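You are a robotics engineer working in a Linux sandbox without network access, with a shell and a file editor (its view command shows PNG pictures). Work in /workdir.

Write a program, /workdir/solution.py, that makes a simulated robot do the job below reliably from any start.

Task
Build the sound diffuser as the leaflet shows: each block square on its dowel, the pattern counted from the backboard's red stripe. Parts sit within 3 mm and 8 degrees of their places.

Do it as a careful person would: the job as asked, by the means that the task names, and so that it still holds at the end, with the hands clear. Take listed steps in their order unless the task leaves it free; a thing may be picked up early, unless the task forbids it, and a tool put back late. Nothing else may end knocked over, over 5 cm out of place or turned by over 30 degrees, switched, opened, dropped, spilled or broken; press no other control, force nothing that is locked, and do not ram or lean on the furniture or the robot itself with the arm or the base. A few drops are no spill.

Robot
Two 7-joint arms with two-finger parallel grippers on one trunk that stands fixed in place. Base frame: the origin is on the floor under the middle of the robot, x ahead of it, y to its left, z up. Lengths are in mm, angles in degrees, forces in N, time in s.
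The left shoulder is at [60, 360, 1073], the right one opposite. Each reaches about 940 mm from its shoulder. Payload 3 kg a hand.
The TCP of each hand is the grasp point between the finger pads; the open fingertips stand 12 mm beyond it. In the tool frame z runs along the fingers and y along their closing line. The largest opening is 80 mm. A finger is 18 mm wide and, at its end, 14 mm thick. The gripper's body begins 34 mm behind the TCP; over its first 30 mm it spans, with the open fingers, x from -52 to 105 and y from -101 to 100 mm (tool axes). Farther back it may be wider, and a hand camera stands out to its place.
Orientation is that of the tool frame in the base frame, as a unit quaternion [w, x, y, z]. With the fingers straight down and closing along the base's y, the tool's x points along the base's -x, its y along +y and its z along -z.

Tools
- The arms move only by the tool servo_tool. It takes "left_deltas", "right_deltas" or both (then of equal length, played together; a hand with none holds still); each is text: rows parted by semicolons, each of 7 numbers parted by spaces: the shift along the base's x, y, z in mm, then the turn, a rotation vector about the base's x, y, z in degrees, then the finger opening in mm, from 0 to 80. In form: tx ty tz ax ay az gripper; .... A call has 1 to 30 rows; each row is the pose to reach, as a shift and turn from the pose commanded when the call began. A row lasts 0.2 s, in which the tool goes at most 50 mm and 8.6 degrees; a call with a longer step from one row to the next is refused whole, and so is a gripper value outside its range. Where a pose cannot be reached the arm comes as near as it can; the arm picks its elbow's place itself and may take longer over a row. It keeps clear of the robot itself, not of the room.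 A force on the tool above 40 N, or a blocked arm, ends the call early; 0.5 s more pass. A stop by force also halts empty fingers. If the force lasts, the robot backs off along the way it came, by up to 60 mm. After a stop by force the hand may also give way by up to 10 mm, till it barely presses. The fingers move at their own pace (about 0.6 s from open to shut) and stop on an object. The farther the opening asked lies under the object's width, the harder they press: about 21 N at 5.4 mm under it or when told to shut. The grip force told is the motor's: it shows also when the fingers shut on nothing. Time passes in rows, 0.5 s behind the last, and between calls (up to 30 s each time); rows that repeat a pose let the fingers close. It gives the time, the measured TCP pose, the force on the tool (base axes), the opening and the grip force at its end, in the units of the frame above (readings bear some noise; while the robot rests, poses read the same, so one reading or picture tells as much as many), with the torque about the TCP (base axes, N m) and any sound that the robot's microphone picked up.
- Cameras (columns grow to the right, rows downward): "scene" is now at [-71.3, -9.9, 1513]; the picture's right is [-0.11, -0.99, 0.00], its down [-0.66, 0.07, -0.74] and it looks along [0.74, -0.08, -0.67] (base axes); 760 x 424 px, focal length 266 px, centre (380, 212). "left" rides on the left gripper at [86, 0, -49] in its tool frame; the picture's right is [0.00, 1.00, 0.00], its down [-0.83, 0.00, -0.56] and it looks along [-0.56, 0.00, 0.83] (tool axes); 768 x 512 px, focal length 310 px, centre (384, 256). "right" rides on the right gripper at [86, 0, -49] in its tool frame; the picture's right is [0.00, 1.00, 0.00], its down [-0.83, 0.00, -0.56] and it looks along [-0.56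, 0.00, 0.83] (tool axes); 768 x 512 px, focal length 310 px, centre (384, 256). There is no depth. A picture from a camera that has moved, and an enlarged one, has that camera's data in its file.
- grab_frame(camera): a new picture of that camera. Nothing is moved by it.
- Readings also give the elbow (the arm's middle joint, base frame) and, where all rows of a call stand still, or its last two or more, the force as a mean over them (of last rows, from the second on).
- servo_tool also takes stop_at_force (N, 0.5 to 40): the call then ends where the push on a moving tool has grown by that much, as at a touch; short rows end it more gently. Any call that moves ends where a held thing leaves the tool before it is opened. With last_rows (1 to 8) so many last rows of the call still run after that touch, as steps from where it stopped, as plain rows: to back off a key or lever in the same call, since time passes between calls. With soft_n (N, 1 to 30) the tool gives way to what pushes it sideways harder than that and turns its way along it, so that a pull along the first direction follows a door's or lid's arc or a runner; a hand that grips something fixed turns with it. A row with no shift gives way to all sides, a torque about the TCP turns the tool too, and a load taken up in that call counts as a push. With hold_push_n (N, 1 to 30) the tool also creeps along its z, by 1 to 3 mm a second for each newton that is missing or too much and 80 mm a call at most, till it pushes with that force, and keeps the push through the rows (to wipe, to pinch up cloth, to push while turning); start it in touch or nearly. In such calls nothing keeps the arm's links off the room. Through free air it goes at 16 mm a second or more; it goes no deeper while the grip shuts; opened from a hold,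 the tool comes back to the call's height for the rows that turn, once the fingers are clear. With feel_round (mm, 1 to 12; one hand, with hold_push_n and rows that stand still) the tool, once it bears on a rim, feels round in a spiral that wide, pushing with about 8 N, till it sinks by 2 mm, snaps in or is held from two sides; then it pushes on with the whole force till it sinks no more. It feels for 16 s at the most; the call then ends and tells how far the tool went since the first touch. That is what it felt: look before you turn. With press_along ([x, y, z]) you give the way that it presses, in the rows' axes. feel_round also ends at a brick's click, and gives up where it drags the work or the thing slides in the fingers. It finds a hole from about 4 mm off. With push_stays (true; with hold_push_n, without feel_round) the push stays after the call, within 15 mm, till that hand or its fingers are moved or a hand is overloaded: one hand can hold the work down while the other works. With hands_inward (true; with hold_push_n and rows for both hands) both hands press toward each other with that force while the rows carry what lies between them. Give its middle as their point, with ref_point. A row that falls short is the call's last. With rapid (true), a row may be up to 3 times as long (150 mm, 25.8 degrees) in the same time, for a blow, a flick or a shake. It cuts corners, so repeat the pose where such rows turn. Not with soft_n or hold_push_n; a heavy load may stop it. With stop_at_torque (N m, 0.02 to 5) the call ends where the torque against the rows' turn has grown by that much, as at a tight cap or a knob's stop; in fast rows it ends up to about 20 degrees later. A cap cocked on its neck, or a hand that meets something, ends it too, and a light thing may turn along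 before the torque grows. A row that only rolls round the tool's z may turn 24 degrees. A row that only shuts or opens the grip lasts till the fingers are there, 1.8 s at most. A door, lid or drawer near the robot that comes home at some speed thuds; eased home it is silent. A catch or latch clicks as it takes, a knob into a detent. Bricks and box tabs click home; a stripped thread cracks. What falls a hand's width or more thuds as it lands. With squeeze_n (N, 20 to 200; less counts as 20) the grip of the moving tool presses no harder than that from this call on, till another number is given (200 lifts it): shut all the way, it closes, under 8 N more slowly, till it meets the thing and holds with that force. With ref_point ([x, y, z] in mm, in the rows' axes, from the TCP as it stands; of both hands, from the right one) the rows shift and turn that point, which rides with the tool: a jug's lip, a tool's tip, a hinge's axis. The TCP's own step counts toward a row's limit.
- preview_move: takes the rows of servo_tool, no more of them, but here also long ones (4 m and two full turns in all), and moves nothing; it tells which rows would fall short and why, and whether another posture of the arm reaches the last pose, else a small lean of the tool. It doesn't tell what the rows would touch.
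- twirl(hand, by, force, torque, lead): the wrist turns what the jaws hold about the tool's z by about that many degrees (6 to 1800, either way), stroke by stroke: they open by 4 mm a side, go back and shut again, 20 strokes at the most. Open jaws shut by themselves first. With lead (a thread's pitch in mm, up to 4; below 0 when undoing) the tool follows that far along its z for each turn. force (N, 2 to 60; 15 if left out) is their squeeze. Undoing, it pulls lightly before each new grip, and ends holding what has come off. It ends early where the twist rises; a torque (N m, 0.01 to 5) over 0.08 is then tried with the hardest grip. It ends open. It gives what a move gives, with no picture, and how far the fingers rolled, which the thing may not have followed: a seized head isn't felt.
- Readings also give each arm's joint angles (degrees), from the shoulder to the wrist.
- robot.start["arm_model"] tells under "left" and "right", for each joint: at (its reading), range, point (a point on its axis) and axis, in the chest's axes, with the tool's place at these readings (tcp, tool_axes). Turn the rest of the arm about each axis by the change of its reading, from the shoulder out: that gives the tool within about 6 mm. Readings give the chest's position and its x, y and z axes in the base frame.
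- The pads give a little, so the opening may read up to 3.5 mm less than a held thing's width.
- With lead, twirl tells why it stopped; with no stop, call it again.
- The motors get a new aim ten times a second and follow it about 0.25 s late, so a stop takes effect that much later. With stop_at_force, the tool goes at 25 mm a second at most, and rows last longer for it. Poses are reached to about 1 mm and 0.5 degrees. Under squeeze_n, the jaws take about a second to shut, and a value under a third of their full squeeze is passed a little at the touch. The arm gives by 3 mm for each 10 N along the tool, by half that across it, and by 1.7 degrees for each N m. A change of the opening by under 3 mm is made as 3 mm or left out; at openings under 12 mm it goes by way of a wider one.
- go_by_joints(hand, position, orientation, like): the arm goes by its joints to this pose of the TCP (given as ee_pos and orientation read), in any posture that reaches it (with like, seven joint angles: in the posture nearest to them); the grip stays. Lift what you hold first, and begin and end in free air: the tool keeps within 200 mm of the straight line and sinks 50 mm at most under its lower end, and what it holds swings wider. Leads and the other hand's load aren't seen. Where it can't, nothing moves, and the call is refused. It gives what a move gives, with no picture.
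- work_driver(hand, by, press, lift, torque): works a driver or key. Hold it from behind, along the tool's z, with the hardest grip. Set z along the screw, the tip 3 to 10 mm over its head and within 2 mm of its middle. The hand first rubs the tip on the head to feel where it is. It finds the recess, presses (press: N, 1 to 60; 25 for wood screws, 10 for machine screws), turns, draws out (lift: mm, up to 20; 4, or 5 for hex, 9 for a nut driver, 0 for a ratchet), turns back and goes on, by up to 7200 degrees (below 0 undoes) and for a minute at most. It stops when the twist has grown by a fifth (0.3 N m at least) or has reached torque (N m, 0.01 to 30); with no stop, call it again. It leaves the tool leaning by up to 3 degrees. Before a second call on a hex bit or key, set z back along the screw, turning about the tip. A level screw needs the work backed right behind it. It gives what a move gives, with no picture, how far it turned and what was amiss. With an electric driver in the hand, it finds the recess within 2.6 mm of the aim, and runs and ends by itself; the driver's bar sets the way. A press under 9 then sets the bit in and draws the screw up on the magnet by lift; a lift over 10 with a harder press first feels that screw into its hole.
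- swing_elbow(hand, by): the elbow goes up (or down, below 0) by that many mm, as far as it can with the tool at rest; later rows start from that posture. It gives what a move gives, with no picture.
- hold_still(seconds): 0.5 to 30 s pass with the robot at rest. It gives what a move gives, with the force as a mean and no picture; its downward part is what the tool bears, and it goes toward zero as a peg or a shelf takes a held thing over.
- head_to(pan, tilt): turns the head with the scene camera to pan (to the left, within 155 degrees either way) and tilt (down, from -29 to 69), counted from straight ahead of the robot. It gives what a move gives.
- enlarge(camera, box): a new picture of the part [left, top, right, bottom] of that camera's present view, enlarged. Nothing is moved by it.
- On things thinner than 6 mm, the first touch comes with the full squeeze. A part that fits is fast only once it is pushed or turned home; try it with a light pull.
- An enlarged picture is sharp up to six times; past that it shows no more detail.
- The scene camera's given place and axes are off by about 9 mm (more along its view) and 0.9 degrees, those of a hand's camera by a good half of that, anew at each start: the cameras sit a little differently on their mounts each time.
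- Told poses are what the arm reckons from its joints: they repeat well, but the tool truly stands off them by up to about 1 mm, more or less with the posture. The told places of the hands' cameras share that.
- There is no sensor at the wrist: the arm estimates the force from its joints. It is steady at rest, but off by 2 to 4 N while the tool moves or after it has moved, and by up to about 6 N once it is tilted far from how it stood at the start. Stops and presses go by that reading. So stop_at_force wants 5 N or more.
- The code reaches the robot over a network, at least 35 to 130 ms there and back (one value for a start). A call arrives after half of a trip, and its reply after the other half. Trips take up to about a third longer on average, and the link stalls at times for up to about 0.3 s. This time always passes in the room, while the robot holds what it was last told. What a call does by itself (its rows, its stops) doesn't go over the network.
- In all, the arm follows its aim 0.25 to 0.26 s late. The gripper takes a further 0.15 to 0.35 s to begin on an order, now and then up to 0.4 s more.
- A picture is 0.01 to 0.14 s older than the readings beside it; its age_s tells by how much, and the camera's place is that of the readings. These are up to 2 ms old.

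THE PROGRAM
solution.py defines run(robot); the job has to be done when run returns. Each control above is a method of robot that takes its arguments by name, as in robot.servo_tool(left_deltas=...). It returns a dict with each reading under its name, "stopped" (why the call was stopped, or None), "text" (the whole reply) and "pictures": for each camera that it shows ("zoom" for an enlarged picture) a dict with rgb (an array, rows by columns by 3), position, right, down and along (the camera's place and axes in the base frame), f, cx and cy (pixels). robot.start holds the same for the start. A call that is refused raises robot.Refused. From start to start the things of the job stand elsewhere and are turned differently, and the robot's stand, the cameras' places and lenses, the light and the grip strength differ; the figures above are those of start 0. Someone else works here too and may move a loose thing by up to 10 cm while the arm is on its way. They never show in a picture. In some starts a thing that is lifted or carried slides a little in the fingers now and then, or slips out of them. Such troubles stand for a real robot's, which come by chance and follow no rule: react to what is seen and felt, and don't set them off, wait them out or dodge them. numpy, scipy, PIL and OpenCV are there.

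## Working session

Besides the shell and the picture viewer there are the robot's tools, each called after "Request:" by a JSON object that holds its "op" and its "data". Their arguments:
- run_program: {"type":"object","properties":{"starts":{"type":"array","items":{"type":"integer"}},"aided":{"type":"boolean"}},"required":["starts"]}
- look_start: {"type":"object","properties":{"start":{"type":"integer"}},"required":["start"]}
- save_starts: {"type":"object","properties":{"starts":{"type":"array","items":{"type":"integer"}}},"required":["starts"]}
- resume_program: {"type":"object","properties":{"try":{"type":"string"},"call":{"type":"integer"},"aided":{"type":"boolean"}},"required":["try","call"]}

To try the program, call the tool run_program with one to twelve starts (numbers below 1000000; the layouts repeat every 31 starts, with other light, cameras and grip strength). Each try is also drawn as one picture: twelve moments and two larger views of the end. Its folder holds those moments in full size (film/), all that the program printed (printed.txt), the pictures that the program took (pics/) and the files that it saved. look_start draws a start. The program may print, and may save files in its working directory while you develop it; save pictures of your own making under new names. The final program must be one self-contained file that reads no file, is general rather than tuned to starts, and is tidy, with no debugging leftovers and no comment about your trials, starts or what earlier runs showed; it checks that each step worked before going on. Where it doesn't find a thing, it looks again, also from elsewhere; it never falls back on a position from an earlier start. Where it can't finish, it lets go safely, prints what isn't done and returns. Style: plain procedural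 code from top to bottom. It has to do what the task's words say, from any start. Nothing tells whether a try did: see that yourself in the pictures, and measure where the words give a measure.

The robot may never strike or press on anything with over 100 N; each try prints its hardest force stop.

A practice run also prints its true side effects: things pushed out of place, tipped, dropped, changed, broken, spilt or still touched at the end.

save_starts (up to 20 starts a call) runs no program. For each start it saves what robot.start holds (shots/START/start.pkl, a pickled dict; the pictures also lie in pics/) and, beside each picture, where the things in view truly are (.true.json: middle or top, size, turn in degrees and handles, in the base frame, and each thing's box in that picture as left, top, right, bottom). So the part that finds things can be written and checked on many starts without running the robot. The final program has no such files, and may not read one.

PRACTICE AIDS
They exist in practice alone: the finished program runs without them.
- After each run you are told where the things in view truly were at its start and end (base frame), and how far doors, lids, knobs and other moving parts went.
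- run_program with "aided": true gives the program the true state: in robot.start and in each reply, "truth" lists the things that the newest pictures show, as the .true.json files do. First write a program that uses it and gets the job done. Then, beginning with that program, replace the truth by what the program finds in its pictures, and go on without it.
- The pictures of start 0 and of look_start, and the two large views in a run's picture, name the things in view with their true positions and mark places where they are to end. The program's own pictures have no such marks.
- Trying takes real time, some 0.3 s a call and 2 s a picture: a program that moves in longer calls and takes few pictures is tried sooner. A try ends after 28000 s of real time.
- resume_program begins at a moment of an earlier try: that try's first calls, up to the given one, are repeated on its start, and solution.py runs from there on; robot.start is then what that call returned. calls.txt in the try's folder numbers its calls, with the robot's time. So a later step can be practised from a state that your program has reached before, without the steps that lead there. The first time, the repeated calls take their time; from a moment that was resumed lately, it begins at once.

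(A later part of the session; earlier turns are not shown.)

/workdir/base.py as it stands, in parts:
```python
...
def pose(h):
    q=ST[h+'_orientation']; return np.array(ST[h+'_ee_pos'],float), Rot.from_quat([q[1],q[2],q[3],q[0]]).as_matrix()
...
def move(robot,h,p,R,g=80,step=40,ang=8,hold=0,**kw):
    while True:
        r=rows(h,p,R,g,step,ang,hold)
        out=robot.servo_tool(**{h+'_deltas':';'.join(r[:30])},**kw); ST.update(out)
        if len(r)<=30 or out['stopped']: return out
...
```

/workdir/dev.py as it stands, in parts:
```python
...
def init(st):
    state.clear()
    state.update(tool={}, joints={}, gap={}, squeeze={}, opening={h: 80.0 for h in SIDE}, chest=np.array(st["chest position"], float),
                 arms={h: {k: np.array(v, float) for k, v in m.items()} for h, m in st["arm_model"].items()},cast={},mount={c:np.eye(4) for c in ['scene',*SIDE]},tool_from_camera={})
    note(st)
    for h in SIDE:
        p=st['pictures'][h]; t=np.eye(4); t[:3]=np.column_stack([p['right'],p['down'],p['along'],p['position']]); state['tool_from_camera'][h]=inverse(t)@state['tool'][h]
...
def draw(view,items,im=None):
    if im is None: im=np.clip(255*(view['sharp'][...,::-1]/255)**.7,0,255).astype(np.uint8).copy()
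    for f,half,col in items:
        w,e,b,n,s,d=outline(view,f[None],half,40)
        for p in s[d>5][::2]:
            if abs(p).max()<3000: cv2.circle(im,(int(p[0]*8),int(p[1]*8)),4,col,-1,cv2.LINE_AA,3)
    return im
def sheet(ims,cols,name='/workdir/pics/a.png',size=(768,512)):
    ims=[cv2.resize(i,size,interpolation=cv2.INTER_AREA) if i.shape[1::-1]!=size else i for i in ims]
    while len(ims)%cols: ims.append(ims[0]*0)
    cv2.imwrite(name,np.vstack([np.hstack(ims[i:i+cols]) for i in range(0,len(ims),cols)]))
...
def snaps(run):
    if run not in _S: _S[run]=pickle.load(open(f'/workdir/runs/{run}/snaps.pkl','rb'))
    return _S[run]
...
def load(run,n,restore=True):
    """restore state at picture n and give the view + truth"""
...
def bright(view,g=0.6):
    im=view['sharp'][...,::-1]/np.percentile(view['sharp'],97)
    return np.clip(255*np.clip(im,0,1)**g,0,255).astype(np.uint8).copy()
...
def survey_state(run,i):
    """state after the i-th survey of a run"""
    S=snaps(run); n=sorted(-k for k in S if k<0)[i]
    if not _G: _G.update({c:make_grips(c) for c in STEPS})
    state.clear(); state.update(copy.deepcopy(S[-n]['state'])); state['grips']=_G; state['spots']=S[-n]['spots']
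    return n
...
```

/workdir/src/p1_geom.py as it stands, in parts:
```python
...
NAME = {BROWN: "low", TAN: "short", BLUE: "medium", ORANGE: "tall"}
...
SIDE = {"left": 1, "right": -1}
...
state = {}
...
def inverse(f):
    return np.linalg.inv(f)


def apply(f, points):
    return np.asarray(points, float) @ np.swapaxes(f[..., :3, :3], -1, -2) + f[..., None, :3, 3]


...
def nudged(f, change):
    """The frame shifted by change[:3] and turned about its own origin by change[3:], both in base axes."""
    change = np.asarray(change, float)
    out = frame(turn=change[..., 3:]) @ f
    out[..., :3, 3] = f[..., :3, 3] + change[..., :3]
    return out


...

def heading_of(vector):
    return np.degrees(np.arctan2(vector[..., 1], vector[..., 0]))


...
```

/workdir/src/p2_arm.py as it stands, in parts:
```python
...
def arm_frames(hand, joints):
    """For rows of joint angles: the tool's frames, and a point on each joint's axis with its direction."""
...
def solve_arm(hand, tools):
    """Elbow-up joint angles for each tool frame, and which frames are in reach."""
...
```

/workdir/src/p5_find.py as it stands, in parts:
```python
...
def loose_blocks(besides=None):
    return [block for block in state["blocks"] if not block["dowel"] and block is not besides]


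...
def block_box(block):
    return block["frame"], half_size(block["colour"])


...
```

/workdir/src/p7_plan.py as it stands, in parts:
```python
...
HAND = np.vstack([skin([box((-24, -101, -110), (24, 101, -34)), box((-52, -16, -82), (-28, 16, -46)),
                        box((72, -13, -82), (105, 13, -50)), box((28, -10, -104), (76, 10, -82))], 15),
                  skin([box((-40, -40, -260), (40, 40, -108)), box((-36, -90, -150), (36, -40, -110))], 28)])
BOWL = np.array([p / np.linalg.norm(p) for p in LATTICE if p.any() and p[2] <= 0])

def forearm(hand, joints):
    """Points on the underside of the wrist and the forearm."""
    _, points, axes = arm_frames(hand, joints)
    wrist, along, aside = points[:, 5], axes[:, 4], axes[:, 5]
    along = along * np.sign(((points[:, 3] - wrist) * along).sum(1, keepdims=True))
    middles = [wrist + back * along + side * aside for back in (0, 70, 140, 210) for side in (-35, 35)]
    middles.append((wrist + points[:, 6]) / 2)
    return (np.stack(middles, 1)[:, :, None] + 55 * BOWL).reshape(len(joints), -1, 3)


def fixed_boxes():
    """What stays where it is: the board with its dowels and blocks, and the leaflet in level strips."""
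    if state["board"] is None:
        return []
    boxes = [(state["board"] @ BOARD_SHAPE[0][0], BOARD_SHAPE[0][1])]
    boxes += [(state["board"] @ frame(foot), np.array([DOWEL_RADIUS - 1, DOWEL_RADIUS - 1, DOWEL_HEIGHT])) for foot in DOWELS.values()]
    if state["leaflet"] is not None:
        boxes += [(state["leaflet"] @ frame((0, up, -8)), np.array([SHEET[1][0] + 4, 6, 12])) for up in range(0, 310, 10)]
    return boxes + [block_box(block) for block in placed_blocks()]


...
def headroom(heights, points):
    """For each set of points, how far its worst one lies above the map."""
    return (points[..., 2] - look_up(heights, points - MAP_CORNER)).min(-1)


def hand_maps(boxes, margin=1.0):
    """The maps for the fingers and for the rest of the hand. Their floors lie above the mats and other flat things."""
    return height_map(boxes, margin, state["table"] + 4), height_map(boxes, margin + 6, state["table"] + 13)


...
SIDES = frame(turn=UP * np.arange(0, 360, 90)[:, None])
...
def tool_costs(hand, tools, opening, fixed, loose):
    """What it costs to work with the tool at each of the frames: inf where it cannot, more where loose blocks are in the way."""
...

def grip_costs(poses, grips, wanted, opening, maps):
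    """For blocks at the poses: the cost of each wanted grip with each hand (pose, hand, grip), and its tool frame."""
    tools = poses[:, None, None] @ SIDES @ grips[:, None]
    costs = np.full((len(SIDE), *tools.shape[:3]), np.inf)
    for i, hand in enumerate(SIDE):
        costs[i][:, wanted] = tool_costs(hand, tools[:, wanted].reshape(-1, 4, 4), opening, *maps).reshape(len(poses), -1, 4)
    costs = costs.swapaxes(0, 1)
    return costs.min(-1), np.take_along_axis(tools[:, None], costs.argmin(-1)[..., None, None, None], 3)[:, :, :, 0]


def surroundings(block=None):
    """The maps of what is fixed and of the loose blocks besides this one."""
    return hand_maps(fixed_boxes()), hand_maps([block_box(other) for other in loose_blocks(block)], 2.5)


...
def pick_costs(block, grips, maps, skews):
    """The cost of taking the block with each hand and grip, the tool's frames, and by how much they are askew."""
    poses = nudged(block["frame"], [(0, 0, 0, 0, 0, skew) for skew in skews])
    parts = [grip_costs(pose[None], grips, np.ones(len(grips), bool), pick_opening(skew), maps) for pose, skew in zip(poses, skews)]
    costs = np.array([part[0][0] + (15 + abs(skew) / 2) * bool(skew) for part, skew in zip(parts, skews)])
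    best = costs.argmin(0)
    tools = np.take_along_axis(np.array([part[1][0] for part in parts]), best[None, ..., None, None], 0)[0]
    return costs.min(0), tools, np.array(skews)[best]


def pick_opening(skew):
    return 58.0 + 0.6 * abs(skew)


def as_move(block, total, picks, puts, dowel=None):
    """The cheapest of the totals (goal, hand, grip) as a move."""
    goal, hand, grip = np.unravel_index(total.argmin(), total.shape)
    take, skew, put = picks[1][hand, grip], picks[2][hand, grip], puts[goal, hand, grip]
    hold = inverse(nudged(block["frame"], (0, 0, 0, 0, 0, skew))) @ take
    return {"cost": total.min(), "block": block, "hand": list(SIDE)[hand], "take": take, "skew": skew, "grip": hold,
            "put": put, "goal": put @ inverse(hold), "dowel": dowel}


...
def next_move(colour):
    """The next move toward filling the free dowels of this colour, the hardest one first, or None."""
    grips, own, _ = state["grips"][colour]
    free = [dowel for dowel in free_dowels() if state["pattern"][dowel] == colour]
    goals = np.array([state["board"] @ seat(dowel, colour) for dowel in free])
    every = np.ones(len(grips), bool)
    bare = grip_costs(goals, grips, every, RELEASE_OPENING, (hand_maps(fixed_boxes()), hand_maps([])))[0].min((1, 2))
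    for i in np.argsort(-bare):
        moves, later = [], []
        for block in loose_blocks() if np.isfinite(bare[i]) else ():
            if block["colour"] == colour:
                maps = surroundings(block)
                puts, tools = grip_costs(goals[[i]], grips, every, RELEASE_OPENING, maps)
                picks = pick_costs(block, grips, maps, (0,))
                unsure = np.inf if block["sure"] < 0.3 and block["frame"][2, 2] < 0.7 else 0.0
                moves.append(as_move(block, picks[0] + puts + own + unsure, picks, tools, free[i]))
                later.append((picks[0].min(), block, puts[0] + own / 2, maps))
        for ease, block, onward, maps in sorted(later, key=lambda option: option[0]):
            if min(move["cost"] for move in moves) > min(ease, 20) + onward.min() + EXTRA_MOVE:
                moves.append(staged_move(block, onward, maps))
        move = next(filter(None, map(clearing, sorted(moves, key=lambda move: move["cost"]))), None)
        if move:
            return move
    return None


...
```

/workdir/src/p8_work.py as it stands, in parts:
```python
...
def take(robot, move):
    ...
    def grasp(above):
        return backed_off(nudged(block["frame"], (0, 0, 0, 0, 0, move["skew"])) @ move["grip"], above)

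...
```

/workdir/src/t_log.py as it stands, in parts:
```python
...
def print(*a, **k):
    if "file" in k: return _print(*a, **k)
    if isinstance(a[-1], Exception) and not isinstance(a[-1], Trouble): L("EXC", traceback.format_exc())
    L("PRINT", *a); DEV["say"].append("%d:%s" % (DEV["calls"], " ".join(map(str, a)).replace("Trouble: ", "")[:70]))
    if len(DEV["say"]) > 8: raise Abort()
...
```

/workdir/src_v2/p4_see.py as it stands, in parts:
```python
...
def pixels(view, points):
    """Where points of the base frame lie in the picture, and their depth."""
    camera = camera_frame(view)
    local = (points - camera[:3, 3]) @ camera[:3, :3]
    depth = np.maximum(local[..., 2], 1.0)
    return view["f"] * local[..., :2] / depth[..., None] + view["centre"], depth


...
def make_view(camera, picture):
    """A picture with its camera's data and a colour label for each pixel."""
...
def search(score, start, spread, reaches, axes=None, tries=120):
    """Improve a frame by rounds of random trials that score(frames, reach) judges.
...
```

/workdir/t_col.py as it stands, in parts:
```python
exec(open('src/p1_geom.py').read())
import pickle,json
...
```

View /workdir/pics/a.png

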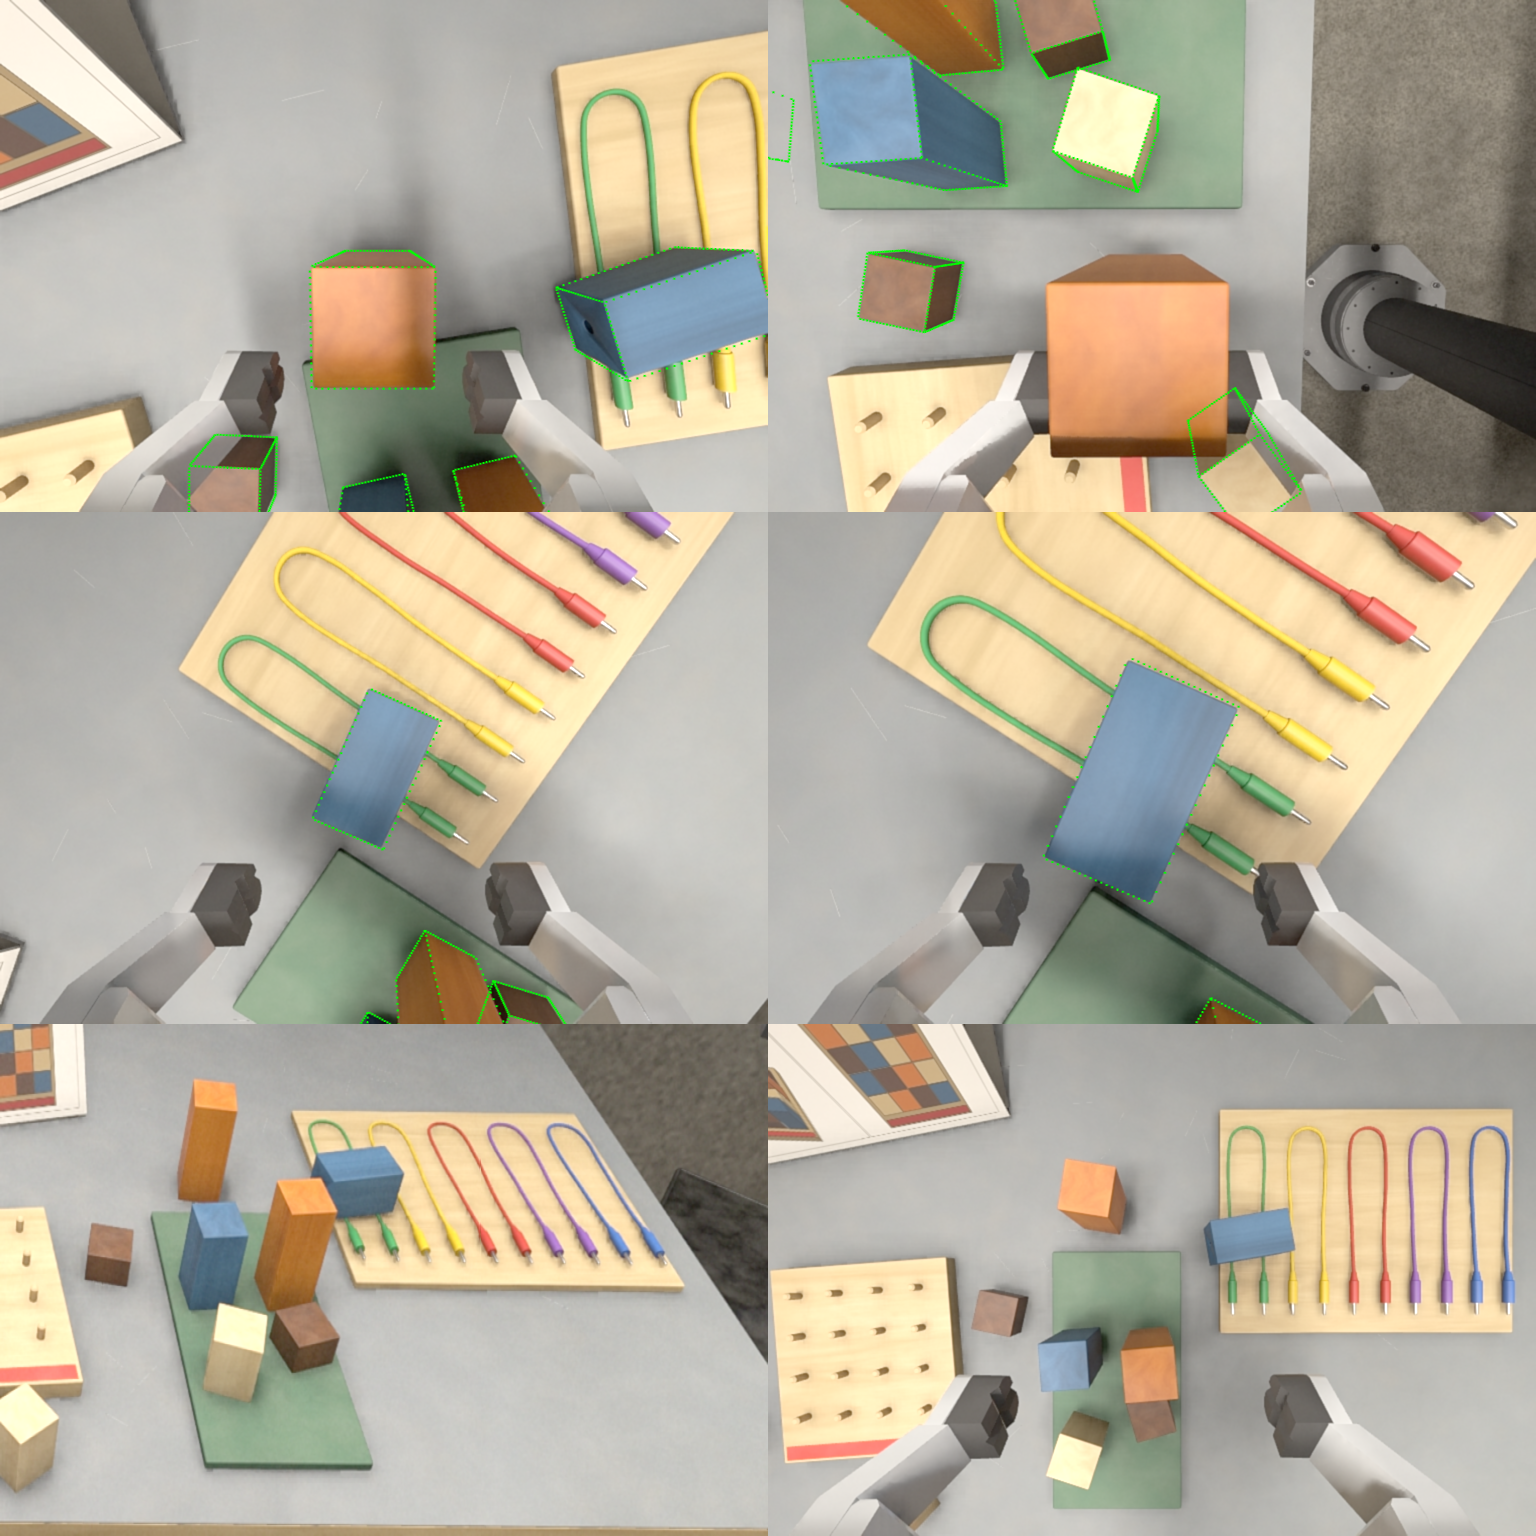

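```bash
cd /workdir && export OMP_NUM_THREADS=1 OPENBLAS_NUM_THREADS=1; awk '$1>=30 && $1<=37 || $1>=316 && $1<=321' runs/016_start129/log.txt | cut -c1-190; echo; awk '$1>=62 && $1<=67 || $1>=98 && $1<=112' runs/016_start141/log.txt | cut -c1-190; echo; awk '$1>=455 && $1<=492' runs/016_start150/log.txt | cut -c1-190; echo;  awk '$1>=482 && $1<=612' runs/016_start137/log.txt | cut -c1-190
```

```text
  30   56.4   pic 15 board 0.90 shift [ 0.  -0.   0.1] turn 0.01
  30   56.4 SURVEY 90s pic 15 16 blocks, placed 0 board [746.8 -30.9 758.8] -91.2 leaflet [1024.   11.  747.] 2413314213244231
  30   56.4 MOVE medium left [921.  96. 781.] -> [660. 117. 785.] lean 52 52 skew 0 cost 79  7s grip [13.  0. 33.] z 1.0 1.0 sure 3.3
  32   76.5   travel left [ 0.  -0.  -0.3] dq [-11   0  22  -2 -24   8   6]
  33   76.5   pic 16 evidence 0.79 err [ 2.2  1.7 -0.4] dyaw -0.5 tilt 0
  35   78.8   pic 17 evidence 0.79 err [2.8 1.  0.5] dyaw 0.1 tilt 0
  36   80.8    stop: stopped in row 7 (left hand): the arm was blocked (forearm on something outside); the commanded pose
  36   80.8   lower [ 4.  -3.3 30. ] [-0.5 -0.9 -0. ] step None
  36   80.8 PRINT Trouble: the hand did not get down to the medium block
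 316  608.3   seated True [824.7 -55.5 797.5] err [-0.3  0.5 -0.5] dyaw -0.4 tilt 0
 316  608.3 MOVE medium right [ 781. -261.  790.] -> (2, 1) lean 7 7 skew 0 cost 6  1s grip [ 0.  0. 33.] z 1.0 1.0 sure 9.4
 317  614.1   travel right [0.7 1.3 0.4] dq [-29   8  40  -1 -35   4  18]
 318  614.1   pic 90 evidence 0.82 err [-1.   0.9  0.5] dyaw 0.2 tilt 0
 320  617.2   pic 91 evidence 0.86 err [-0.7  0.7  0.5] dyaw 0.1 tilt 0
 321  619.3    stop: stopped in row 7 (right hand): the force on the tool changed by as much as was asked; the commanded 
 321  619.3   lower [ 0.4  0.6 20.1] [-0.3  0.1  0.1] step None
 321  619.3 PRINT Trouble: the hand did not get down to the medium block

  62  136.1 MOVE low left [944. 449. 755.] -> [660. 122. 759.] lean 37 37 skew -24 cost 87  1s grip [13.  0.  8.] z 1.0 1.0 sure 2.4
  63  140.2   travel left [ 0.  -0.  55.2] dq [-13   2  21  -2 -32   5  16]
  64  140.2   pic 22 evidence 0.86 err [ 0.3  0.7 -1.4] dyaw 0.9 tilt 0
  66  144.8   pic 23 evidence 0.86 err [-0.3  0.5 -1.1] dyaw 1.0 tilt 0
  67  147.1   lower [1.8 1.7 5.1] [ 0.2 -0.5  0.4] step None
  67  147.1 PRINT Trouble: the hand did not get down to the low block
  98  203.2   pic 38 board 0.92 shift [ 0.2 -0.1 -0.3] turn 0.01
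  98  203.2 SURVEY 58s pic 38 16 blocks, placed 0 board [785.    6.1 757.7] -30.9 leaflet [1007.   43.  746.] 2413314213244231
  98  203.2 MOVE low left [944. 450. 754.] -> [660. 122. 759.] lean 37 37 skew -24 cost 88  1s grip [13.  0.  8.] z 1.0 1.0 sure 7.5
 100  214.1   travel left [-0.5  0.1 -0.1] dq [-13   2  22  -3 -37   6  17]
 101  214.1   pic 39 evidence 0.86 err [-0.1  0.4 -1.2] dyaw 0.9 tilt 0
 103  217.2   pic 40 evidence 0.86 err [-0.4  0.3 -0.9] dyaw 1.0 tilt 0
 106  223.1   gap 44.8 17.1
 107  227.5   travel left [-0.2  0.7 99.8] dq [-10   1  13  -1  -7   3   3]
 108  227.5   pic 41 held 0.54 shift [ 5.6 -1.4  6.2] turn [ 3.   4.7 -3.3] err [0.4 0.9 1. ] dyaw -1.6 tilt 1
 111  236.3    stop: stopped in row 10 (left hand): the force on the tool changed by as much as was asked; the commanded 
 111  236.3   lower [ 0.4 -0.8 10.1] [-0.2 -0.  -0.2] step 3.0

 455  845.5   seated True [694.6 108.3 810.6] err [-0.4  0.3  0.6] dyaw -0.4 tilt 0
 455  845.5 PRINT turning ('right', array([ 935., -278.,  761.]), np.float64(26.59426324141348))
 458  857.4   travel right [-0.3  0.6  0. ] dq [ -6   1   6  -1 -21   1  15]
 459  857.4   pic 130 evidence 0.79 err [ 146.9 -295.8  -47.7] dyaw 3.4 tilt 0
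 492  919.8   pic 145 board 0.94 shift [ 0.  -0.  -0.6] turn 0.06
 492  919.8 SURVEY 64s pic 145 16 blocks, placed 15 board [764.4  30.1 757.5] 0.7 leaflet [972. -90. 744.] 2413314213244231
 492  919.8 PRINT turning None
 492  919.8 PRINT Trouble: no tall block can be brought to its dowel

 482  889.1   seated True [812.9  91.8 809.4] err [ 0.9 -0.2 -0.6] dyaw -0.1 tilt 0
 482  889.1 MOVE tall left [655. -80. 764.] -> (2, 3) lean 37 52 skew 0 cost 25  1s grip [ 0.   0.  38.5] z 0.0 1.0 sure 2.5
 484  897.6   travel left [ 0.3  0.2 48.9] dq [-28   3  23 -11 -82  13  66]
 485  897.6   pic 135 evidence 0.79 err [-174.8 -109.7  -46. ] dyaw -5.0 tilt 0
 487  901.7   pic 136 evidence 0.79 err [-175.  -109.5  -46.8] dyaw -5.0 tilt 0
 490  906.9   gap 44.1 19.5
 492  914.9   travel left [-0.1  0.1 -0.2] dq [ -1   0   2   0  10   0 -10]
 493  914.9   pic 137 held 0.85 shift [-0.3 -0.5  0.1] turn [-0.5  0.2  0.4] err [-16.8  62.3 125.6] dyaw 0.0 tilt 0
 493  914.9   pic 137 board 0.94 shift [ 0.6 -0.8  0.3] turn -0.19
 495  916.6   pic 138 held 0.88 shift [0. 0. 0.] turn [-0.  -0.2 -0. ] err [-15.7  61.8 114. ] dyaw -0.4 tilt 0
 495  916.6   pic 138 board 0.94 shift [-0.3  0.  -0.3] turn 0.23
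 499  926.0    stop: stopped in row 8 (left hand): the force on the tool changed by as much as was asked; the commanded p
 499  926.0   lower [-0.4 -0.3  5.3] [ 0.1 -0.1  0.2] step 3.0
 499  926.0   home True [-0.4 -0.3  1.3]
 504  930.9   seated False [805.4 148.3 811.1] err [-6.6 56.3  1.1] dyaw 42.8 tilt 0
 504  930.9 PRINT Trouble: the tall block does not sit squarely
 534  987.5   pic 154 board 0.82 shift [0.5 1.7 1.8] turn -0.10
 534  987.5 SURVEY 63s pic 154 16 blocks, placed 15 board [791.1  78.9 758.7] 60.8 leaflet [975. -59. 745.] 2413314213244231
 534  987.5 MOVE tall right [ 629. -525.  793.] -> (3, 0) lean 0 0 skew 0 cost 0  1s grip [ 0.   0.  38.5] z 1.0 1.0 sure 11.9
 535  998.1   travel right [-0.4 -0.4  0.7] dq [-29   3  30   0 -17   1  11]
 536  998.1   pic 155 evidence 0.86 err [0.1 1.1 0.9] dyaw 0.2 tilt 0
 538 1001.2   pic 156 evidence 0.84 err [0.3 1.2 1. ] dyaw 0.1 tilt 0
 541 1006.5   gap 44.1 19.7
 542 1010.9    stop: stopped in row 19 (right hand): the held thing left the tool; the commanded pose is now the measured
 542 1010.9    text: ['heard: thud']
 542 1010.9 PRINT Trouble: the right arm was stopped: stopped in row 19 (right hand): the held thing left the tool; the commanded pose is now the measured one
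 572 1065.8   pic 171 board 0.84 shift [ 0.1  0.3 -0.2] turn -0.10
 572 1065.8 SURVEY 62s pic 171 16 blocks, placed 15 board [791.2  79.2 758.5] 60.7 leaflet [974. -59. 746.] 2413314213244231
 572 1065.8 MOVE tall right [765. -87. 772.] -> [660. -45. 767.] lean 10 0 skew 0 cost 48  11s grip [-0.  0. -0.] z 0.2 0.0 sure -0.0
 574 1091.8   travel right [ 0.6 -1.2  0.2] dq [-22   5  31   0 -32   1  16]
 575 1091.8   pic 172 evidence 0.80 err [-0.5  1.   0.2] dyaw -0.4 tilt 80
 575 1091.8 PRINT Trouble: the tall block has its hole at the other end
 607 1148.5   pic 187 board 0.87 shift [ 0.  -0.1  0.3] turn 0.02
 607 1148.5 SURVEY 59s pic 187 16 blocks, placed 15 board [791.2  79.1 758.7] 60.7 leaflet [975. -58. 746.] 2413314213244231
 607 1148.5 MOVE tall right [765. -87. 772.] -> (3, 0) lean 47 52 skew 0 cost 28  0s grip [-0.   0.  38.5] z -0.2 1.0 sure 0.3
 609 1159.5   travel right [ 0.4 -0.2  0.5] dq [-20   5  26   2 -25 -10  11]
 610 1159.5   pic 188 evidence 0.79 err [ 0.6  1.2 -0. ] dyaw -0.4 tilt 80
 612 1161.8   pic 189 evidence 0.79 err [ 0.7  0.4 -0.2] dyaw -0.3 tilt 80
```

```bash
cd /workdir && export OMP_NUM_THREADS=1 OPENBLAS_NUM_THREADS=1; cat > t_tmp.py <<'EOF'
from dev import *
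ims=[]
for r,n in (('129',17),('129',91),('150',130),('150',145),('137',172),('137',189)):
    v,T=load('016_start'+r,n)
    ims.append(draw(v,[(*block_box(b),(0,255,0)) for b in loose_blocks()],bright(v)))
sheet(ims,3,size=(600,400))
survey_state('016_start150',-1); print(loose_blocks()[0]['frame'])
survey_state('016_start129',0); print([(NAME[b['colour']],b['frame'][:3,3].round()) for b in loose_blocks()])
EOF
python t_tmp.py; sed -n '459,463p' runs/016_start150/calls.txt; sed -n '/^ 3[0-9] /,/^ 8[0-9] /p' runs/016_start129/log.txt | grep MOVE | cut -c1-200;  grep MOVE runs/016_start129/log.txt | sed -n '14,16p' | cut -c1-200
```

```text
[[   0.93    0.     -0.38  961.67]
 [   0.38    0.      0.93 -270.74]
 [   0.     -1.      0.    761.27]
 [   0.      0.      0.      1.  ]]
[('tall', array([741., 123., 793.])), ('tall', array([ 648., -182.,  793.])), ('tall', array([ 768., -367.,  802.])), ('tall', array([782., 221., 803.])), ('medium', array([ 754., -178.,  781.])), ('medium', array([921.,  96., 781.])), ('medium', array([ 782., -261.,  790.])), ('medium', array([782., 299., 790.])), ('short', array([ 704., -261.,  777.])), ('short', array([849., 137., 769.])), ('short', array([704., 299., 778.])), ('short', array([ 708., -435.,  768.])), ('low', array([704., 221., 765.])), ('low', array([ 581., -116.,  756.])), ('low', array([686., 439., 756.])), ('low', array([ 704., -339.,  764.]))]
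459 857.4 s grab_frame
460 860.5 s servo_tool
461 862.6 s servo_tool
462 864.0 s servo_tool
463 868.8 s servo_tool
 295  569.1 MOVE medium right [ 754. -179.  781.] -> (3, 2) lean 14 15 skew 0 cost 8  1s grip [ 0.  0. 33.] z 1.0 1.0 sure 15.9
 316  608.3 MOVE medium right [ 781. -261.  790.] -> (2, 1) lean 7 7 skew 0 cost 6  1s grip [ 0.  0. 33.] z 1.0 1.0 sure 9.4
 351  676.7 MOVE medium right [ 725. -263.  789.] -> (2, 1) lean 7 7 skew 0 cost 6  1s grip [ 0.  0. 33.] z 1.0 1.0 sure 6.0
```

View /workdir/pics/a.png

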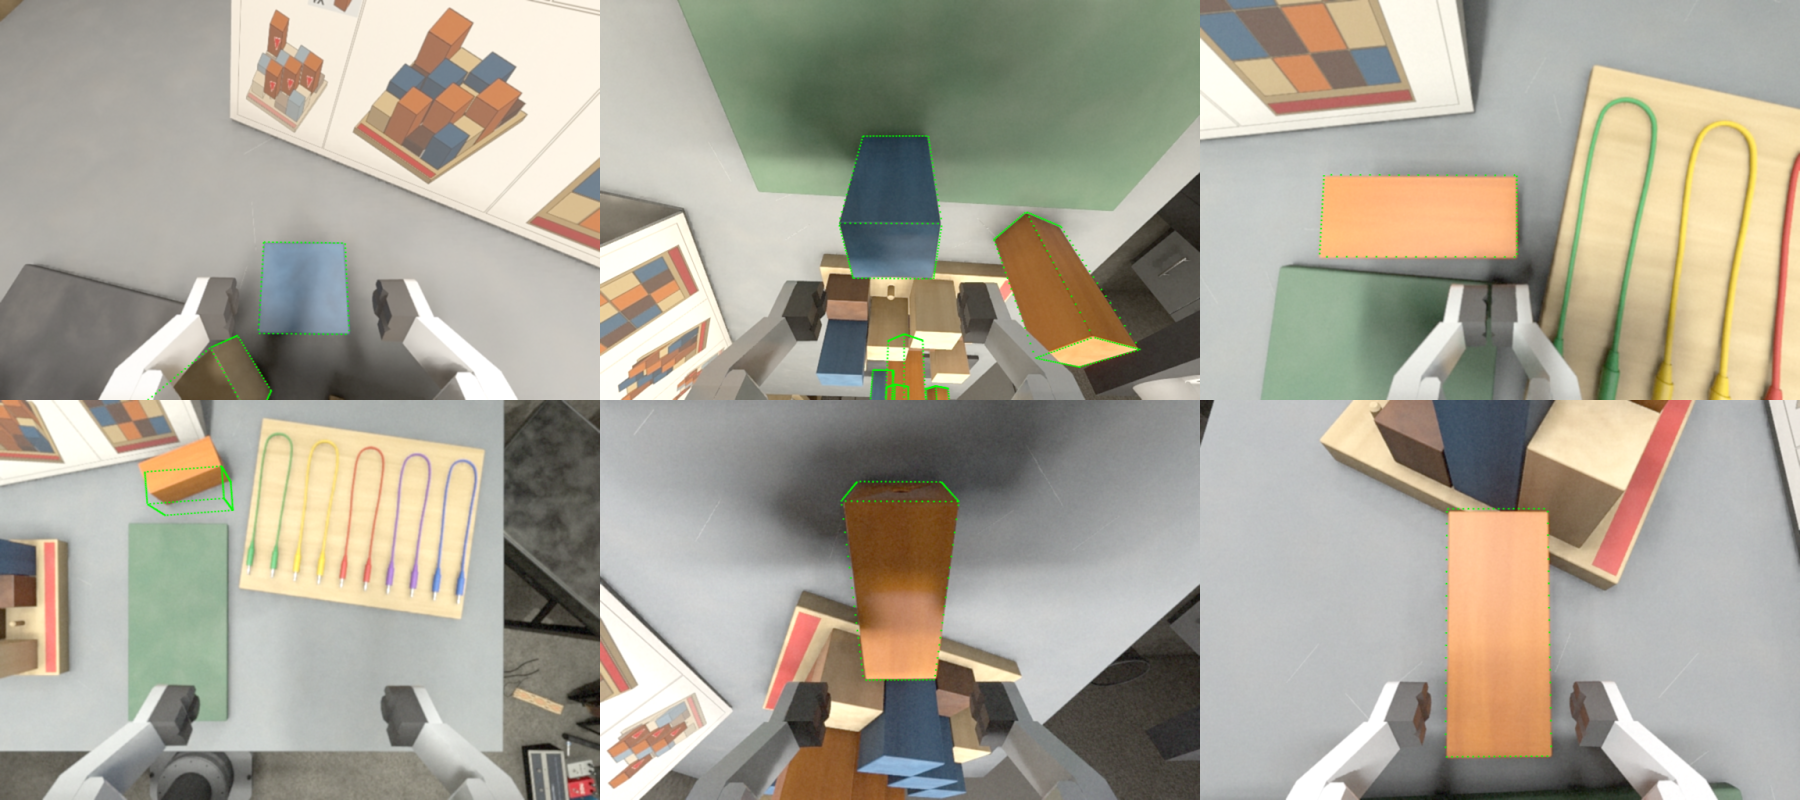

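```bash
cd /workdir && export OMP_NUM_THREADS=1 OPENBLAS_NUM_THREADS=1; cat > t_tmp.py <<'EOF'
from dev import *
v,T=load('016_start129',17)
hand='left'; q=state['joints'][hand][None]; tool=state['tool'][hand]
print(q, tool)
t,p,a=arm_frames(hand,q); print(p[0].round(), a[0].round(2))
qp=solve_arm(hand,tool[None])[0]; print(qp, arm_frames(hand,qp)[1][0].round())
for b in loose_blocks():
    m=hand_maps([block_box(b)],2.5)
    r=[headroom(m[1],forearm(hand,j))[0] for j in (q,qp)]+[headroom(m[1],apply(tool[None],HAND))[0]]
    if min(r)<70: print(NAME[b['colour']],b['frame'][:3,3].round(),np.round(r))
b0=[(b['colour'],b['frame']) for b in loose_blocks()]
survey_state('016_start129',1)
for b in loose_blocks():
    d=min(np.linalg.norm(b['frame'][:3,3]-f[:3,3]) for c,f in b0 if c==b['colour'])
    if d>2: print('moved',NAME[b['colour']],b['frame'][:3,3].round(),d)
EOF
python t_tmp.py; grep MOVE runs/016_start129/log.txt | head -4 | cut -c1-200; ls runs/016_start129/film | head -20
```

```text
[[ 18.1  73.2   1.5  47.  -78.4  28.3 -89.3]] [[  0.53   0.2    0.82 909.9 ]
 [  0.07  -0.98   0.2   90.7 ]
 [  0.84  -0.05  -0.54 847.5 ]
 [  0.     0.     0.     1.  ]]
[[  60.  360. 1073.]
 [  60.  360. 1073.]
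 [ 348.  266. 1164.]
 [ 370.  257. 1085.]
 [ 723.  135.  964.]
 [ 723.  135.  964.]
 [ 828.   70.  901.]] [[ 0.    0.   -1.  ]
 [ 0.31  0.95  0.  ]
 [-0.91  0.3  -0.29]
 [ 0.32  0.95 -0.02]
 [-0.82  0.29  0.5 ]
 [ 0.54  0.05  0.84]
 [-0.82 -0.2   0.54]]
[[ 27.06  73.93 -18.35  48.68 -56.91  21.35 -93.02]] [[  60.  360. 1073.]
 [  60.  360. 1073.]
 [ 330.  222. 1161.]
 [ 362.  235. 1085.]
 [ 720.  135.  959.]
 [ 720.  135.  959.]
 [ 828.   71.  901.]]
tall [741. 123. 793.] [47. 45. 44.]
medium [924.  98. 780.] [123. 121.  63.]
short [849. 137. 769.] [123. 121.  51.]
moved tall [745. 122. 793.] 3.9281178811965924
moved medium [921.  96. 781.] 3.8297795276697046
  30   56.4 MOVE medium left [921.  96. 781.] -> [660. 117. 785.] lean 52 52 skew 0 cost 79  7s grip [13.  0. 33.] z 1.0 1.0 sure 3.3
  67  139.4 MOVE medium left [921.  96. 781.] -> [740. 485. 785.] lean 52 52 skew 0 cost 79  3s grip [13.  0. 33.] z 1.0 1.0 sure 9.0
  83  177.6 MOVE low right [ 580. -116.  755.] -> (3, 3) lean 7 7 skew 0 cost 10  2s grip [0. 0. 8.] z 1.0 1.0 sure 13.3
 103  217.1 MOVE low left [686. 438. 756.] -> [660. 437. 760.] lean 15 15 skew 0 cost 44  3s grip [0. 0. 8.] z 1.0 1.0 sure 4.7
00_0s.png
01_39s.png
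02_81s.png
03_122s.png
04_184s.png
05_238s.png
06_331s.png
07_416s.png
08_576s.png
09_778s.png
10_864s.png
11_979s.png
```

```bash
cd /workdir && export OMP_NUM_THREADS=1 OPENBLAS_NUM_THREADS=1; cat > t_tmp.py <<'EOF'
from dev import *
ims=[]
for s in (0,5):
    st=pickle.load(open(f'shots/{s}/start.pkl','rb')); init(st)
    v=make_view('scene',st['pictures']['scene']); im=cv2.resize(bright(v,0.9),None,fx=2,fy=2)
    for hand in SIDE:
        t,p,a=arm_frames(hand,state['joints'][hand][None]); print(hand,a[0,5].round(2))
        for k,c in ((0,(0,255,0)),(130,(0,0,255)),(-130,(255,0,0)),(55,(0,0,255)),(-55,(255,0,0))):
            for back in (0,100,200):
                x=pixels(v,p[0,5]+k*a[0,5]+back*a[0,4])[0]*2; cv2.circle(im,(int(x[0]),int(x[1])),4,c,-1)
    ims.append(im[:500])
cv2.imwrite('pics/a.png',np.vstack(ims))
EOF
python t_tmp.py
```

```text
left [0.29 0.96 0.  ]
right [-0.17  0.99 -0.  ]
left [0.26 0.97 0.  ]
right [-0.15  0.99  0.  ]
```

View /workdir/pics/a.png

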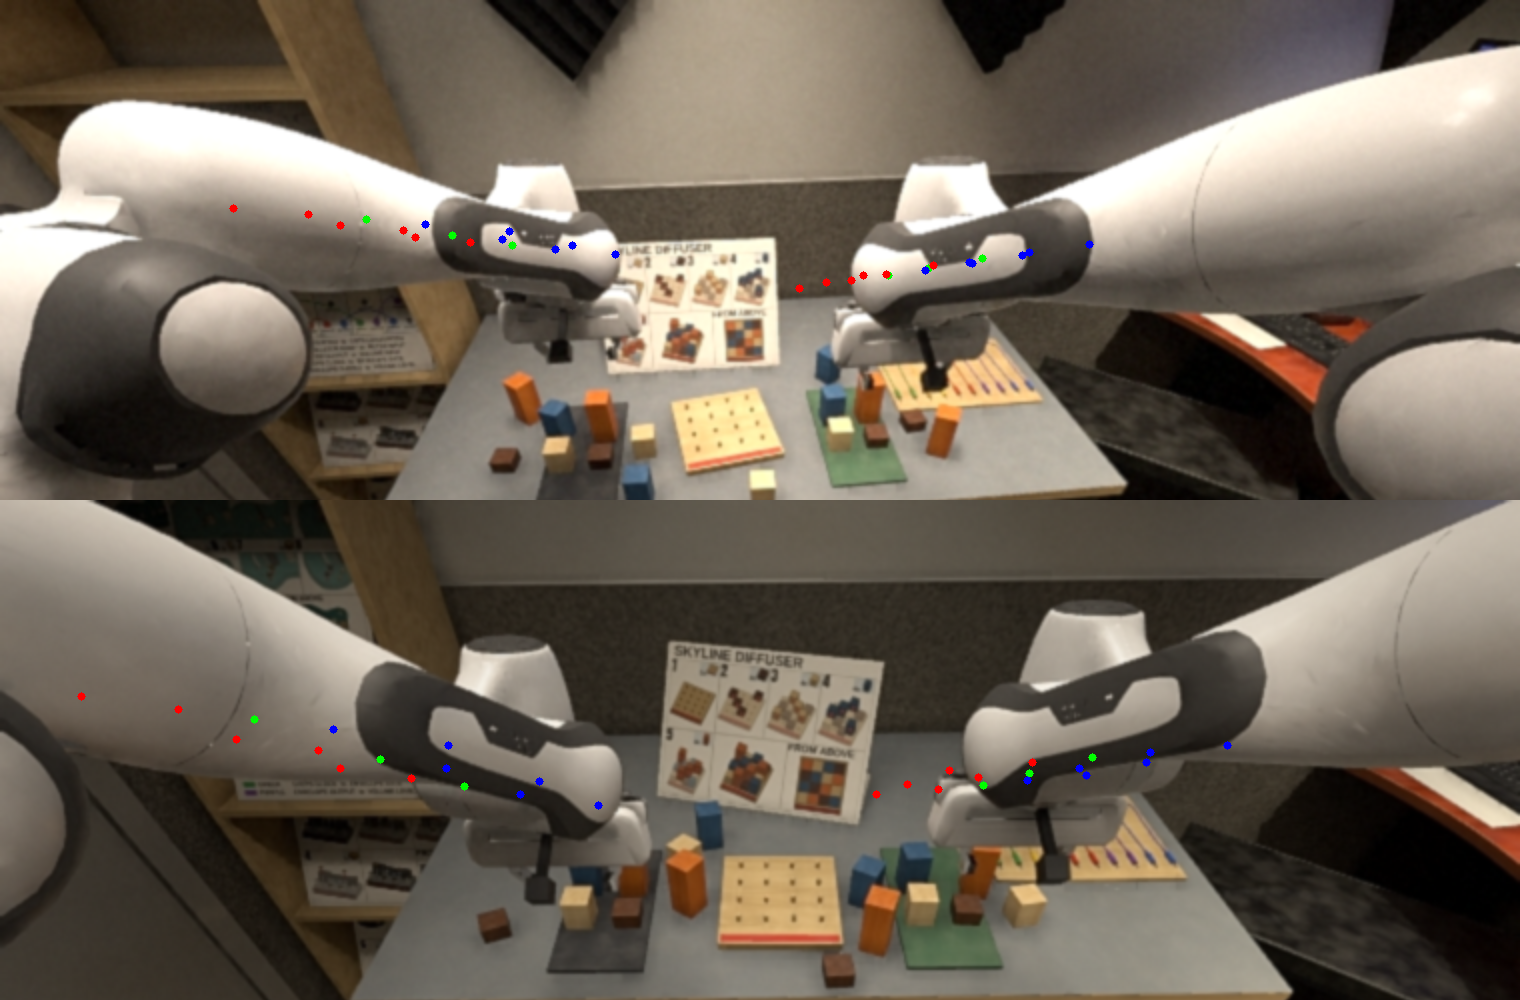

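```bash
cd /workdir && export OMP_NUM_THREADS=1 OPENBLAS_NUM_THREADS=1; cat > t_tmp.py <<'EOF'
from dev import *
st=pickle.load(open(f'shots/0/start.pkl','rb')); init(st)
for hand in SIDE:
    t,p,a=arm_frames(hand,state['joints'][hand][None]); print(hand,t[0,:3,3]); print(np.hstack([p[0].round(),a[0].round(2)]))
v=make_view('scene',st['pictures']['scene'])
for hand in SIDE:
    t,p,a=arm_frames(hand,state['joints'][hand][None]); print(pixels(v,p[0])[0].round()*2, pixels(v,t[0,:3,3])[0]*2)
EOF
python t_tmp.py
```

```text
left [ 655.18  192.19 1039.56]
[[  60.    360.   1073.      0.      0.     -1.  ]
 [  60.    360.   1073.      0.18    0.98    0.  ]
 [ 134.    346.   1380.     -0.23    0.04   -0.97]
 [ 211.    324.   1361.      0.28    0.96   -0.02]
 [ 571.    218.   1247.     -0.84    0.25    0.49]
 [ 571.    218.   1247.      0.29    0.96    0.  ]
 [ 655.    192.   1140.      0.     -0.      1.  ]]
right [ 499.11 -273.32 1070.76]
[[  60.   -360.   1073.      0.      0.      1.  ]
 [  60.   -360.   1073.     -0.11    0.99    0.  ]
 [ -32.   -370.   1375.     -0.29   -0.03    0.96]
 [  45.   -355.   1399.     -0.19    0.98   -0.02]
 [ 413.   -288.   1278.      0.85    0.15   -0.5 ]
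 [ 413.   -288.   1278.     -0.17    0.99   -0.  ]
 [ 499.   -273.   1171.     -0.     -0.     -1.  ]]
[[ 196.  816.]
 [ 196.  816.]
 [-184.  394.]
 [  80.  330.]
 [ 512.  246.]
 [ 512.  246.]
 [ 568.  292.]] [582.32 349.91]
[[1184.  698.]
 [1184.  698.]
 [2020.  606.]
 [1688.  376.]
 [ 982.  258.]
 [ 982.  258.]
 [ 918.  310.]] [904.07 374.16]
```

```bash
cd /workdir && export OMP_NUM_THREADS=1 OPENBLAS_NUM_THREADS=1; python - <<'EOF'
def sub(path, a, b):
    s=open(path).read(); assert s.count(a)==1, (path, a, s.count(a)); open(path,'w').write(s.replace(a,b))
s=open('src/p7_plan.py').read()
a=s.index('def forearm'); b=s.index('def fixed_boxes')
s=s[:a]+'''def forearm(hand, joints):
    """Points on the underside of the wrist and of the forearm, whose housing bulges toward the robot's middle."""
    _, points, axes = arm_frames(hand, joints)
    wrist, along, inward = points[:, 5], SIDE[hand] * axes[:, 4], -SIDE[hand] * axes[:, 5]
    middles = [wrist + back * along + side * inward for back, bulge in ((0, 80), (70, 68), (140, 50), (210, 24))
               for side in (-8, bulge / 2, bulge)]
    middles.append((wrist + points[:, 6]) / 2)
    return (np.stack(middles, 1)[:, :, None] + 55 * BOWL).reshape(len(joints), -1, 3)


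'''+s[b:]
a=s.index('def grip_costs'); b=s.index('def surroundings')
s=s[:a]+'''def grip_costs(poses, grips, wanted, opening, maps, skew=0):
    """For blocks at the poses: the cost of each wanted grip with each hand (pose, hand, grip), and its tool frame,
    turned about the upright by skew."""
    tools = turned(poses[:, None, None] @ SIDES @ grips[:, None], skew)
    costs = np.full((len(SIDE), *tools.shape[:3]), np.inf)
    for i, hand in enumerate(SIDE):
        costs[i][:, wanted] = tool_costs(hand, tools[:, wanted].reshape(-1, 4, 4), opening, *maps).reshape(len(poses), -1, 4)
    costs = costs.swapaxes(0, 1)
    return costs.min(-1), np.take_along_axis(tools[:, None], costs.argmin(-1)[..., None, None, None], 3)[:, :, :, 0]


'''+s[b:]
open('src/p7_plan.py','w').write(s)
sub('src/p7_plan.py','''    poses = nudged(block["frame"], [(0, 0, 0, 0, 0, skew) for skew in skews])
    parts = [grip_costs(pose[None], grips, np.ones(len(grips), bool), pick_opening(skew), maps) for pose, skew in zip(poses, skews)]
''','''    every = np.ones(len(grips), bool)
    parts = [grip_costs(block["frame"][None], grips, every, pick_opening(skew), maps, skew) for skew in skews]
''')
sub('src/p7_plan.py','''inverse(nudged(block["frame"], (0, 0, 0, 0, 0, skew))) @ take''','''inverse(block["frame"]) @ turned(take, -skew)''')
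sub('src/p7_plan.py','''block["sure"] < 0.3 and''','''block["sure"] < 1 and''')
sub('src/p8_work.py','''nudged(block["frame"], (0, 0, 0, 0, 0, move["skew"])) @ move["grip"]''','''turned(block["frame"] @ move["grip"], move["skew"])''')
sub('src/p1_geom.py','''def heading_of(''','''def turned(f, by):
    return nudged(f, (0, 0, 0, 0, 0, by))


def heading_of(''')
EOF
ls runs/016_start125; sed -n '438,443p' runs/016_start125/calls.txt; cat > t_slip.py <<'EOF'
from dev import *
import re
for run in sorted(glob.glob('runs/01[5-9]*')+glob.glob('runs/0[2-9]*_*')):
    r=os.path.basename(run)
    if not os.path.exists(run+'/snaps.pkl'): continue
    S=snaps(r); log=open(run+'/log.txt').read().split('\n')
    for i,l in enumerate(log):
        if 'PRINT' in l and 'left the tool' in l:
            call=int(l.split()[0]); mv=[x for x in log[:i] if 'MOVE' in x][-1]
            gap=[x for x in log[:i] if ' gap ' in x][-1]
            before=[s for n,s in S.items() if n>0 and s['call']<call][-1]['state']
            n_after=[n for n,s in S.items() if n>0 and s['call']>call][0]
            after=[S[-n]['state'] for n in sorted(-k for k in S if k<0) if n>=n_after]
            if not after: continue
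            B=[b['frame'][:3,3] for b in before['blocks']]
            new=[(NAME[b['colour']][:3],b['frame'][:3,3].round().astype(int).tolist(),round(abs(b['frame'][2,2]),1)) for b in after[0]['blocks'] if min(np.linalg.norm(b['frame'][:3,3]-x) for x in B)>5]
            m=re.search(r'MOVE (\w+) (\w)\w+ (\[.*?\]) -> (.*?) lean (\d+) (\d+)',mv)
            print(r[9:],m[1][:3],m[2],m[3],m[4],m[5],'row',re.search(r'row (\d+)',l)[1],'dcall',call-int(gap.split()[0]),'dt %.1f'%(float(l.split()[1])-float(gap.split()[1])),new)
EOF
python t_slip.py
```

```text
calls.txt
film
film.png
log.txt
pics
printed.txt
snaps.pkl
solution.py
438 850.2 s servo_tool
439 852.0 s servo_tool
440 853.2 s servo_tool
441 855.5 s servo_tool
442 861.1 s servo_tool
443 861.9 s servo_tool
103 tal r [ 783. -290.  802.] [ 660. -515.  796.] 0 row 12 dcall 1 dt 3.0 [('tal', [645, -440, 762], np.float64(0.0))]
103 med l [950. 303. 779.] (0, 3) 37 row 7 dcall 1 dt 2.1 [('tal', [940, 476, 792], np.float64(1.0)), ('med', [963, 429, 761], np.float64(0.0))]
103 tal l [660. 508. 791.] (2, 3) 22 row 4 dcall 1 dt 1.3 [('tal', [737, 443, 762], np.float64(0.0))]
105 med l [778. 290. 791.] (1, 0) 0 row 4 dcall 1 dt 1.2 [('med', [785, 293, 790], np.float64(1.0))]Traceback (most recent call last):
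  File "/workdir/t_slip.py", line 12, in <module>
    n_after=[n for n,s in S.items() if n>0 and s['call']>call][0]
            ~~~~~~~~~~~~~~~~~~~~~~~~~~~~~~~~~~~~~~~~~~~~~~~~~~^^^
IndexError: list index out of range
```

```bash
cd /workdir && export OMP_NUM_THREADS=1 OPENBLAS_NUM_THREADS=1; sed -i "s/n_after=\[n for n,s in S.items() if n>0 and s\['call'\]>call\]\[0\]/n_after=([n for n,s in S.items() if n>0 and s['call']>call]+[9999])[0]/; s/round(abs(b\['frame'\]\[2,2\]),1)/float(round(abs(b['frame'][2,2]),1))/" t_slip.py; python t_slip.py | cut -c1-170
```

```text
103 tal r [ 783. -290.  802.] [ 660. -515.  796.] 0 row 12 dcall 1 dt 3.0 [('tal', [645, -440, 762], 0.0)]
103 med l [950. 303. 779.] (0, 3) 37 row 7 dcall 1 dt 2.1 [('tal', [940, 476, 792], 1.0), ('med', [963, 429, 761], 0.0)]
103 tal l [660. 508. 791.] (2, 3) 22 row 4 dcall 1 dt 1.3 [('tal', [737, 443, 762], 0.0)]
105 med l [778. 290. 791.] (1, 0) 0 row 4 dcall 1 dt 1.2 [('med', [785, 293, 790], 1.0)]
107 tal l [ 659. -129.  792.] (3, 0) 15 row 4 dcall 1 dt 1.2 [('tal', [663, 446, 791], 1.0), ('tal', [704, -207, 770], 0.0)]
111 med l [783. 350. 789.] (2, 1) 7 row 3 dcall 19 dt 29.1 []
111 med r [ 782. -211.  789.] (0, 3) 0 row 13 dcall 1 dt 3.2 [('med', [662, -149, 767], 0.1)]
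111 tal l [782. 271. 802.] (1, 2) 0 row 4 dcall 1 dt 1.2 []
119 sho l [606.  -7. 769.] (2, 2) 7 row 7 dcall 1 dt 1.8 [('sho', [619, 89, 763], 0.0)]
119 med r [ 764. -136.  781.] (1, 0) 0 row 3 dcall 22 dt 40.0 []
125 sho r [ 660. -487.  766.] (0, 0) 7 row 9 dcall 1 dt 2.3 [('sho', [742, -531, 760], 0.0)]
125 med r [ 861. -253.  787.] [ 660. -135.  783.] 7 row 10 dcall 1 dt 2.7 [('med', [754, -183, 769], 0.0)]
125 med r [ 754. -183.  769.] [660. 169. 783.] 45 row 9 dcall 1 dt 2.3 []
132 tal l [624. 289. 803.] [660. 490. 797.] 0 row 4 dcall 1 dt 1.2 []
135 med l [899. 449. 781.] (0, 3) 37 row 11 dcall 1 dt 2.9 [('med', [969, 253, 763], 0.0)]
137 low l [601. 118. 757.] (0, 2) 22 row 5 dcall 1 dt 1.7 [('low', [592, 122, 756], 1.0)]
137 tal l [ 737. -138.  793.] [660. 451. 798.] 22 row 4 dcall 1 dt 1.2 [('tal', [655, -80, 764], 0.0)]
137 tal r [ 629. -525.  793.] (3, 0) 0 row 19 dcall 1 dt 4.4 [('tal', [765, -87, 772], 0.2)]
139 low r [584.  98. 752.] (2, 0) 30 row 4 dcall 2 dt 6.3 [('low', [739, 94, 770], 1.0)]
139 tal l [634. 356. 799.] (1, 2) 0 row 9 dcall 1 dt 2.2 [('tal', [684, 294, 798], 1.0)]
150 sho l [740. 482. 768.] (1, 3) 29 row 6 dcall 1 dt 1.6 [('sho', [701, 405, 768], 0.1)]
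```

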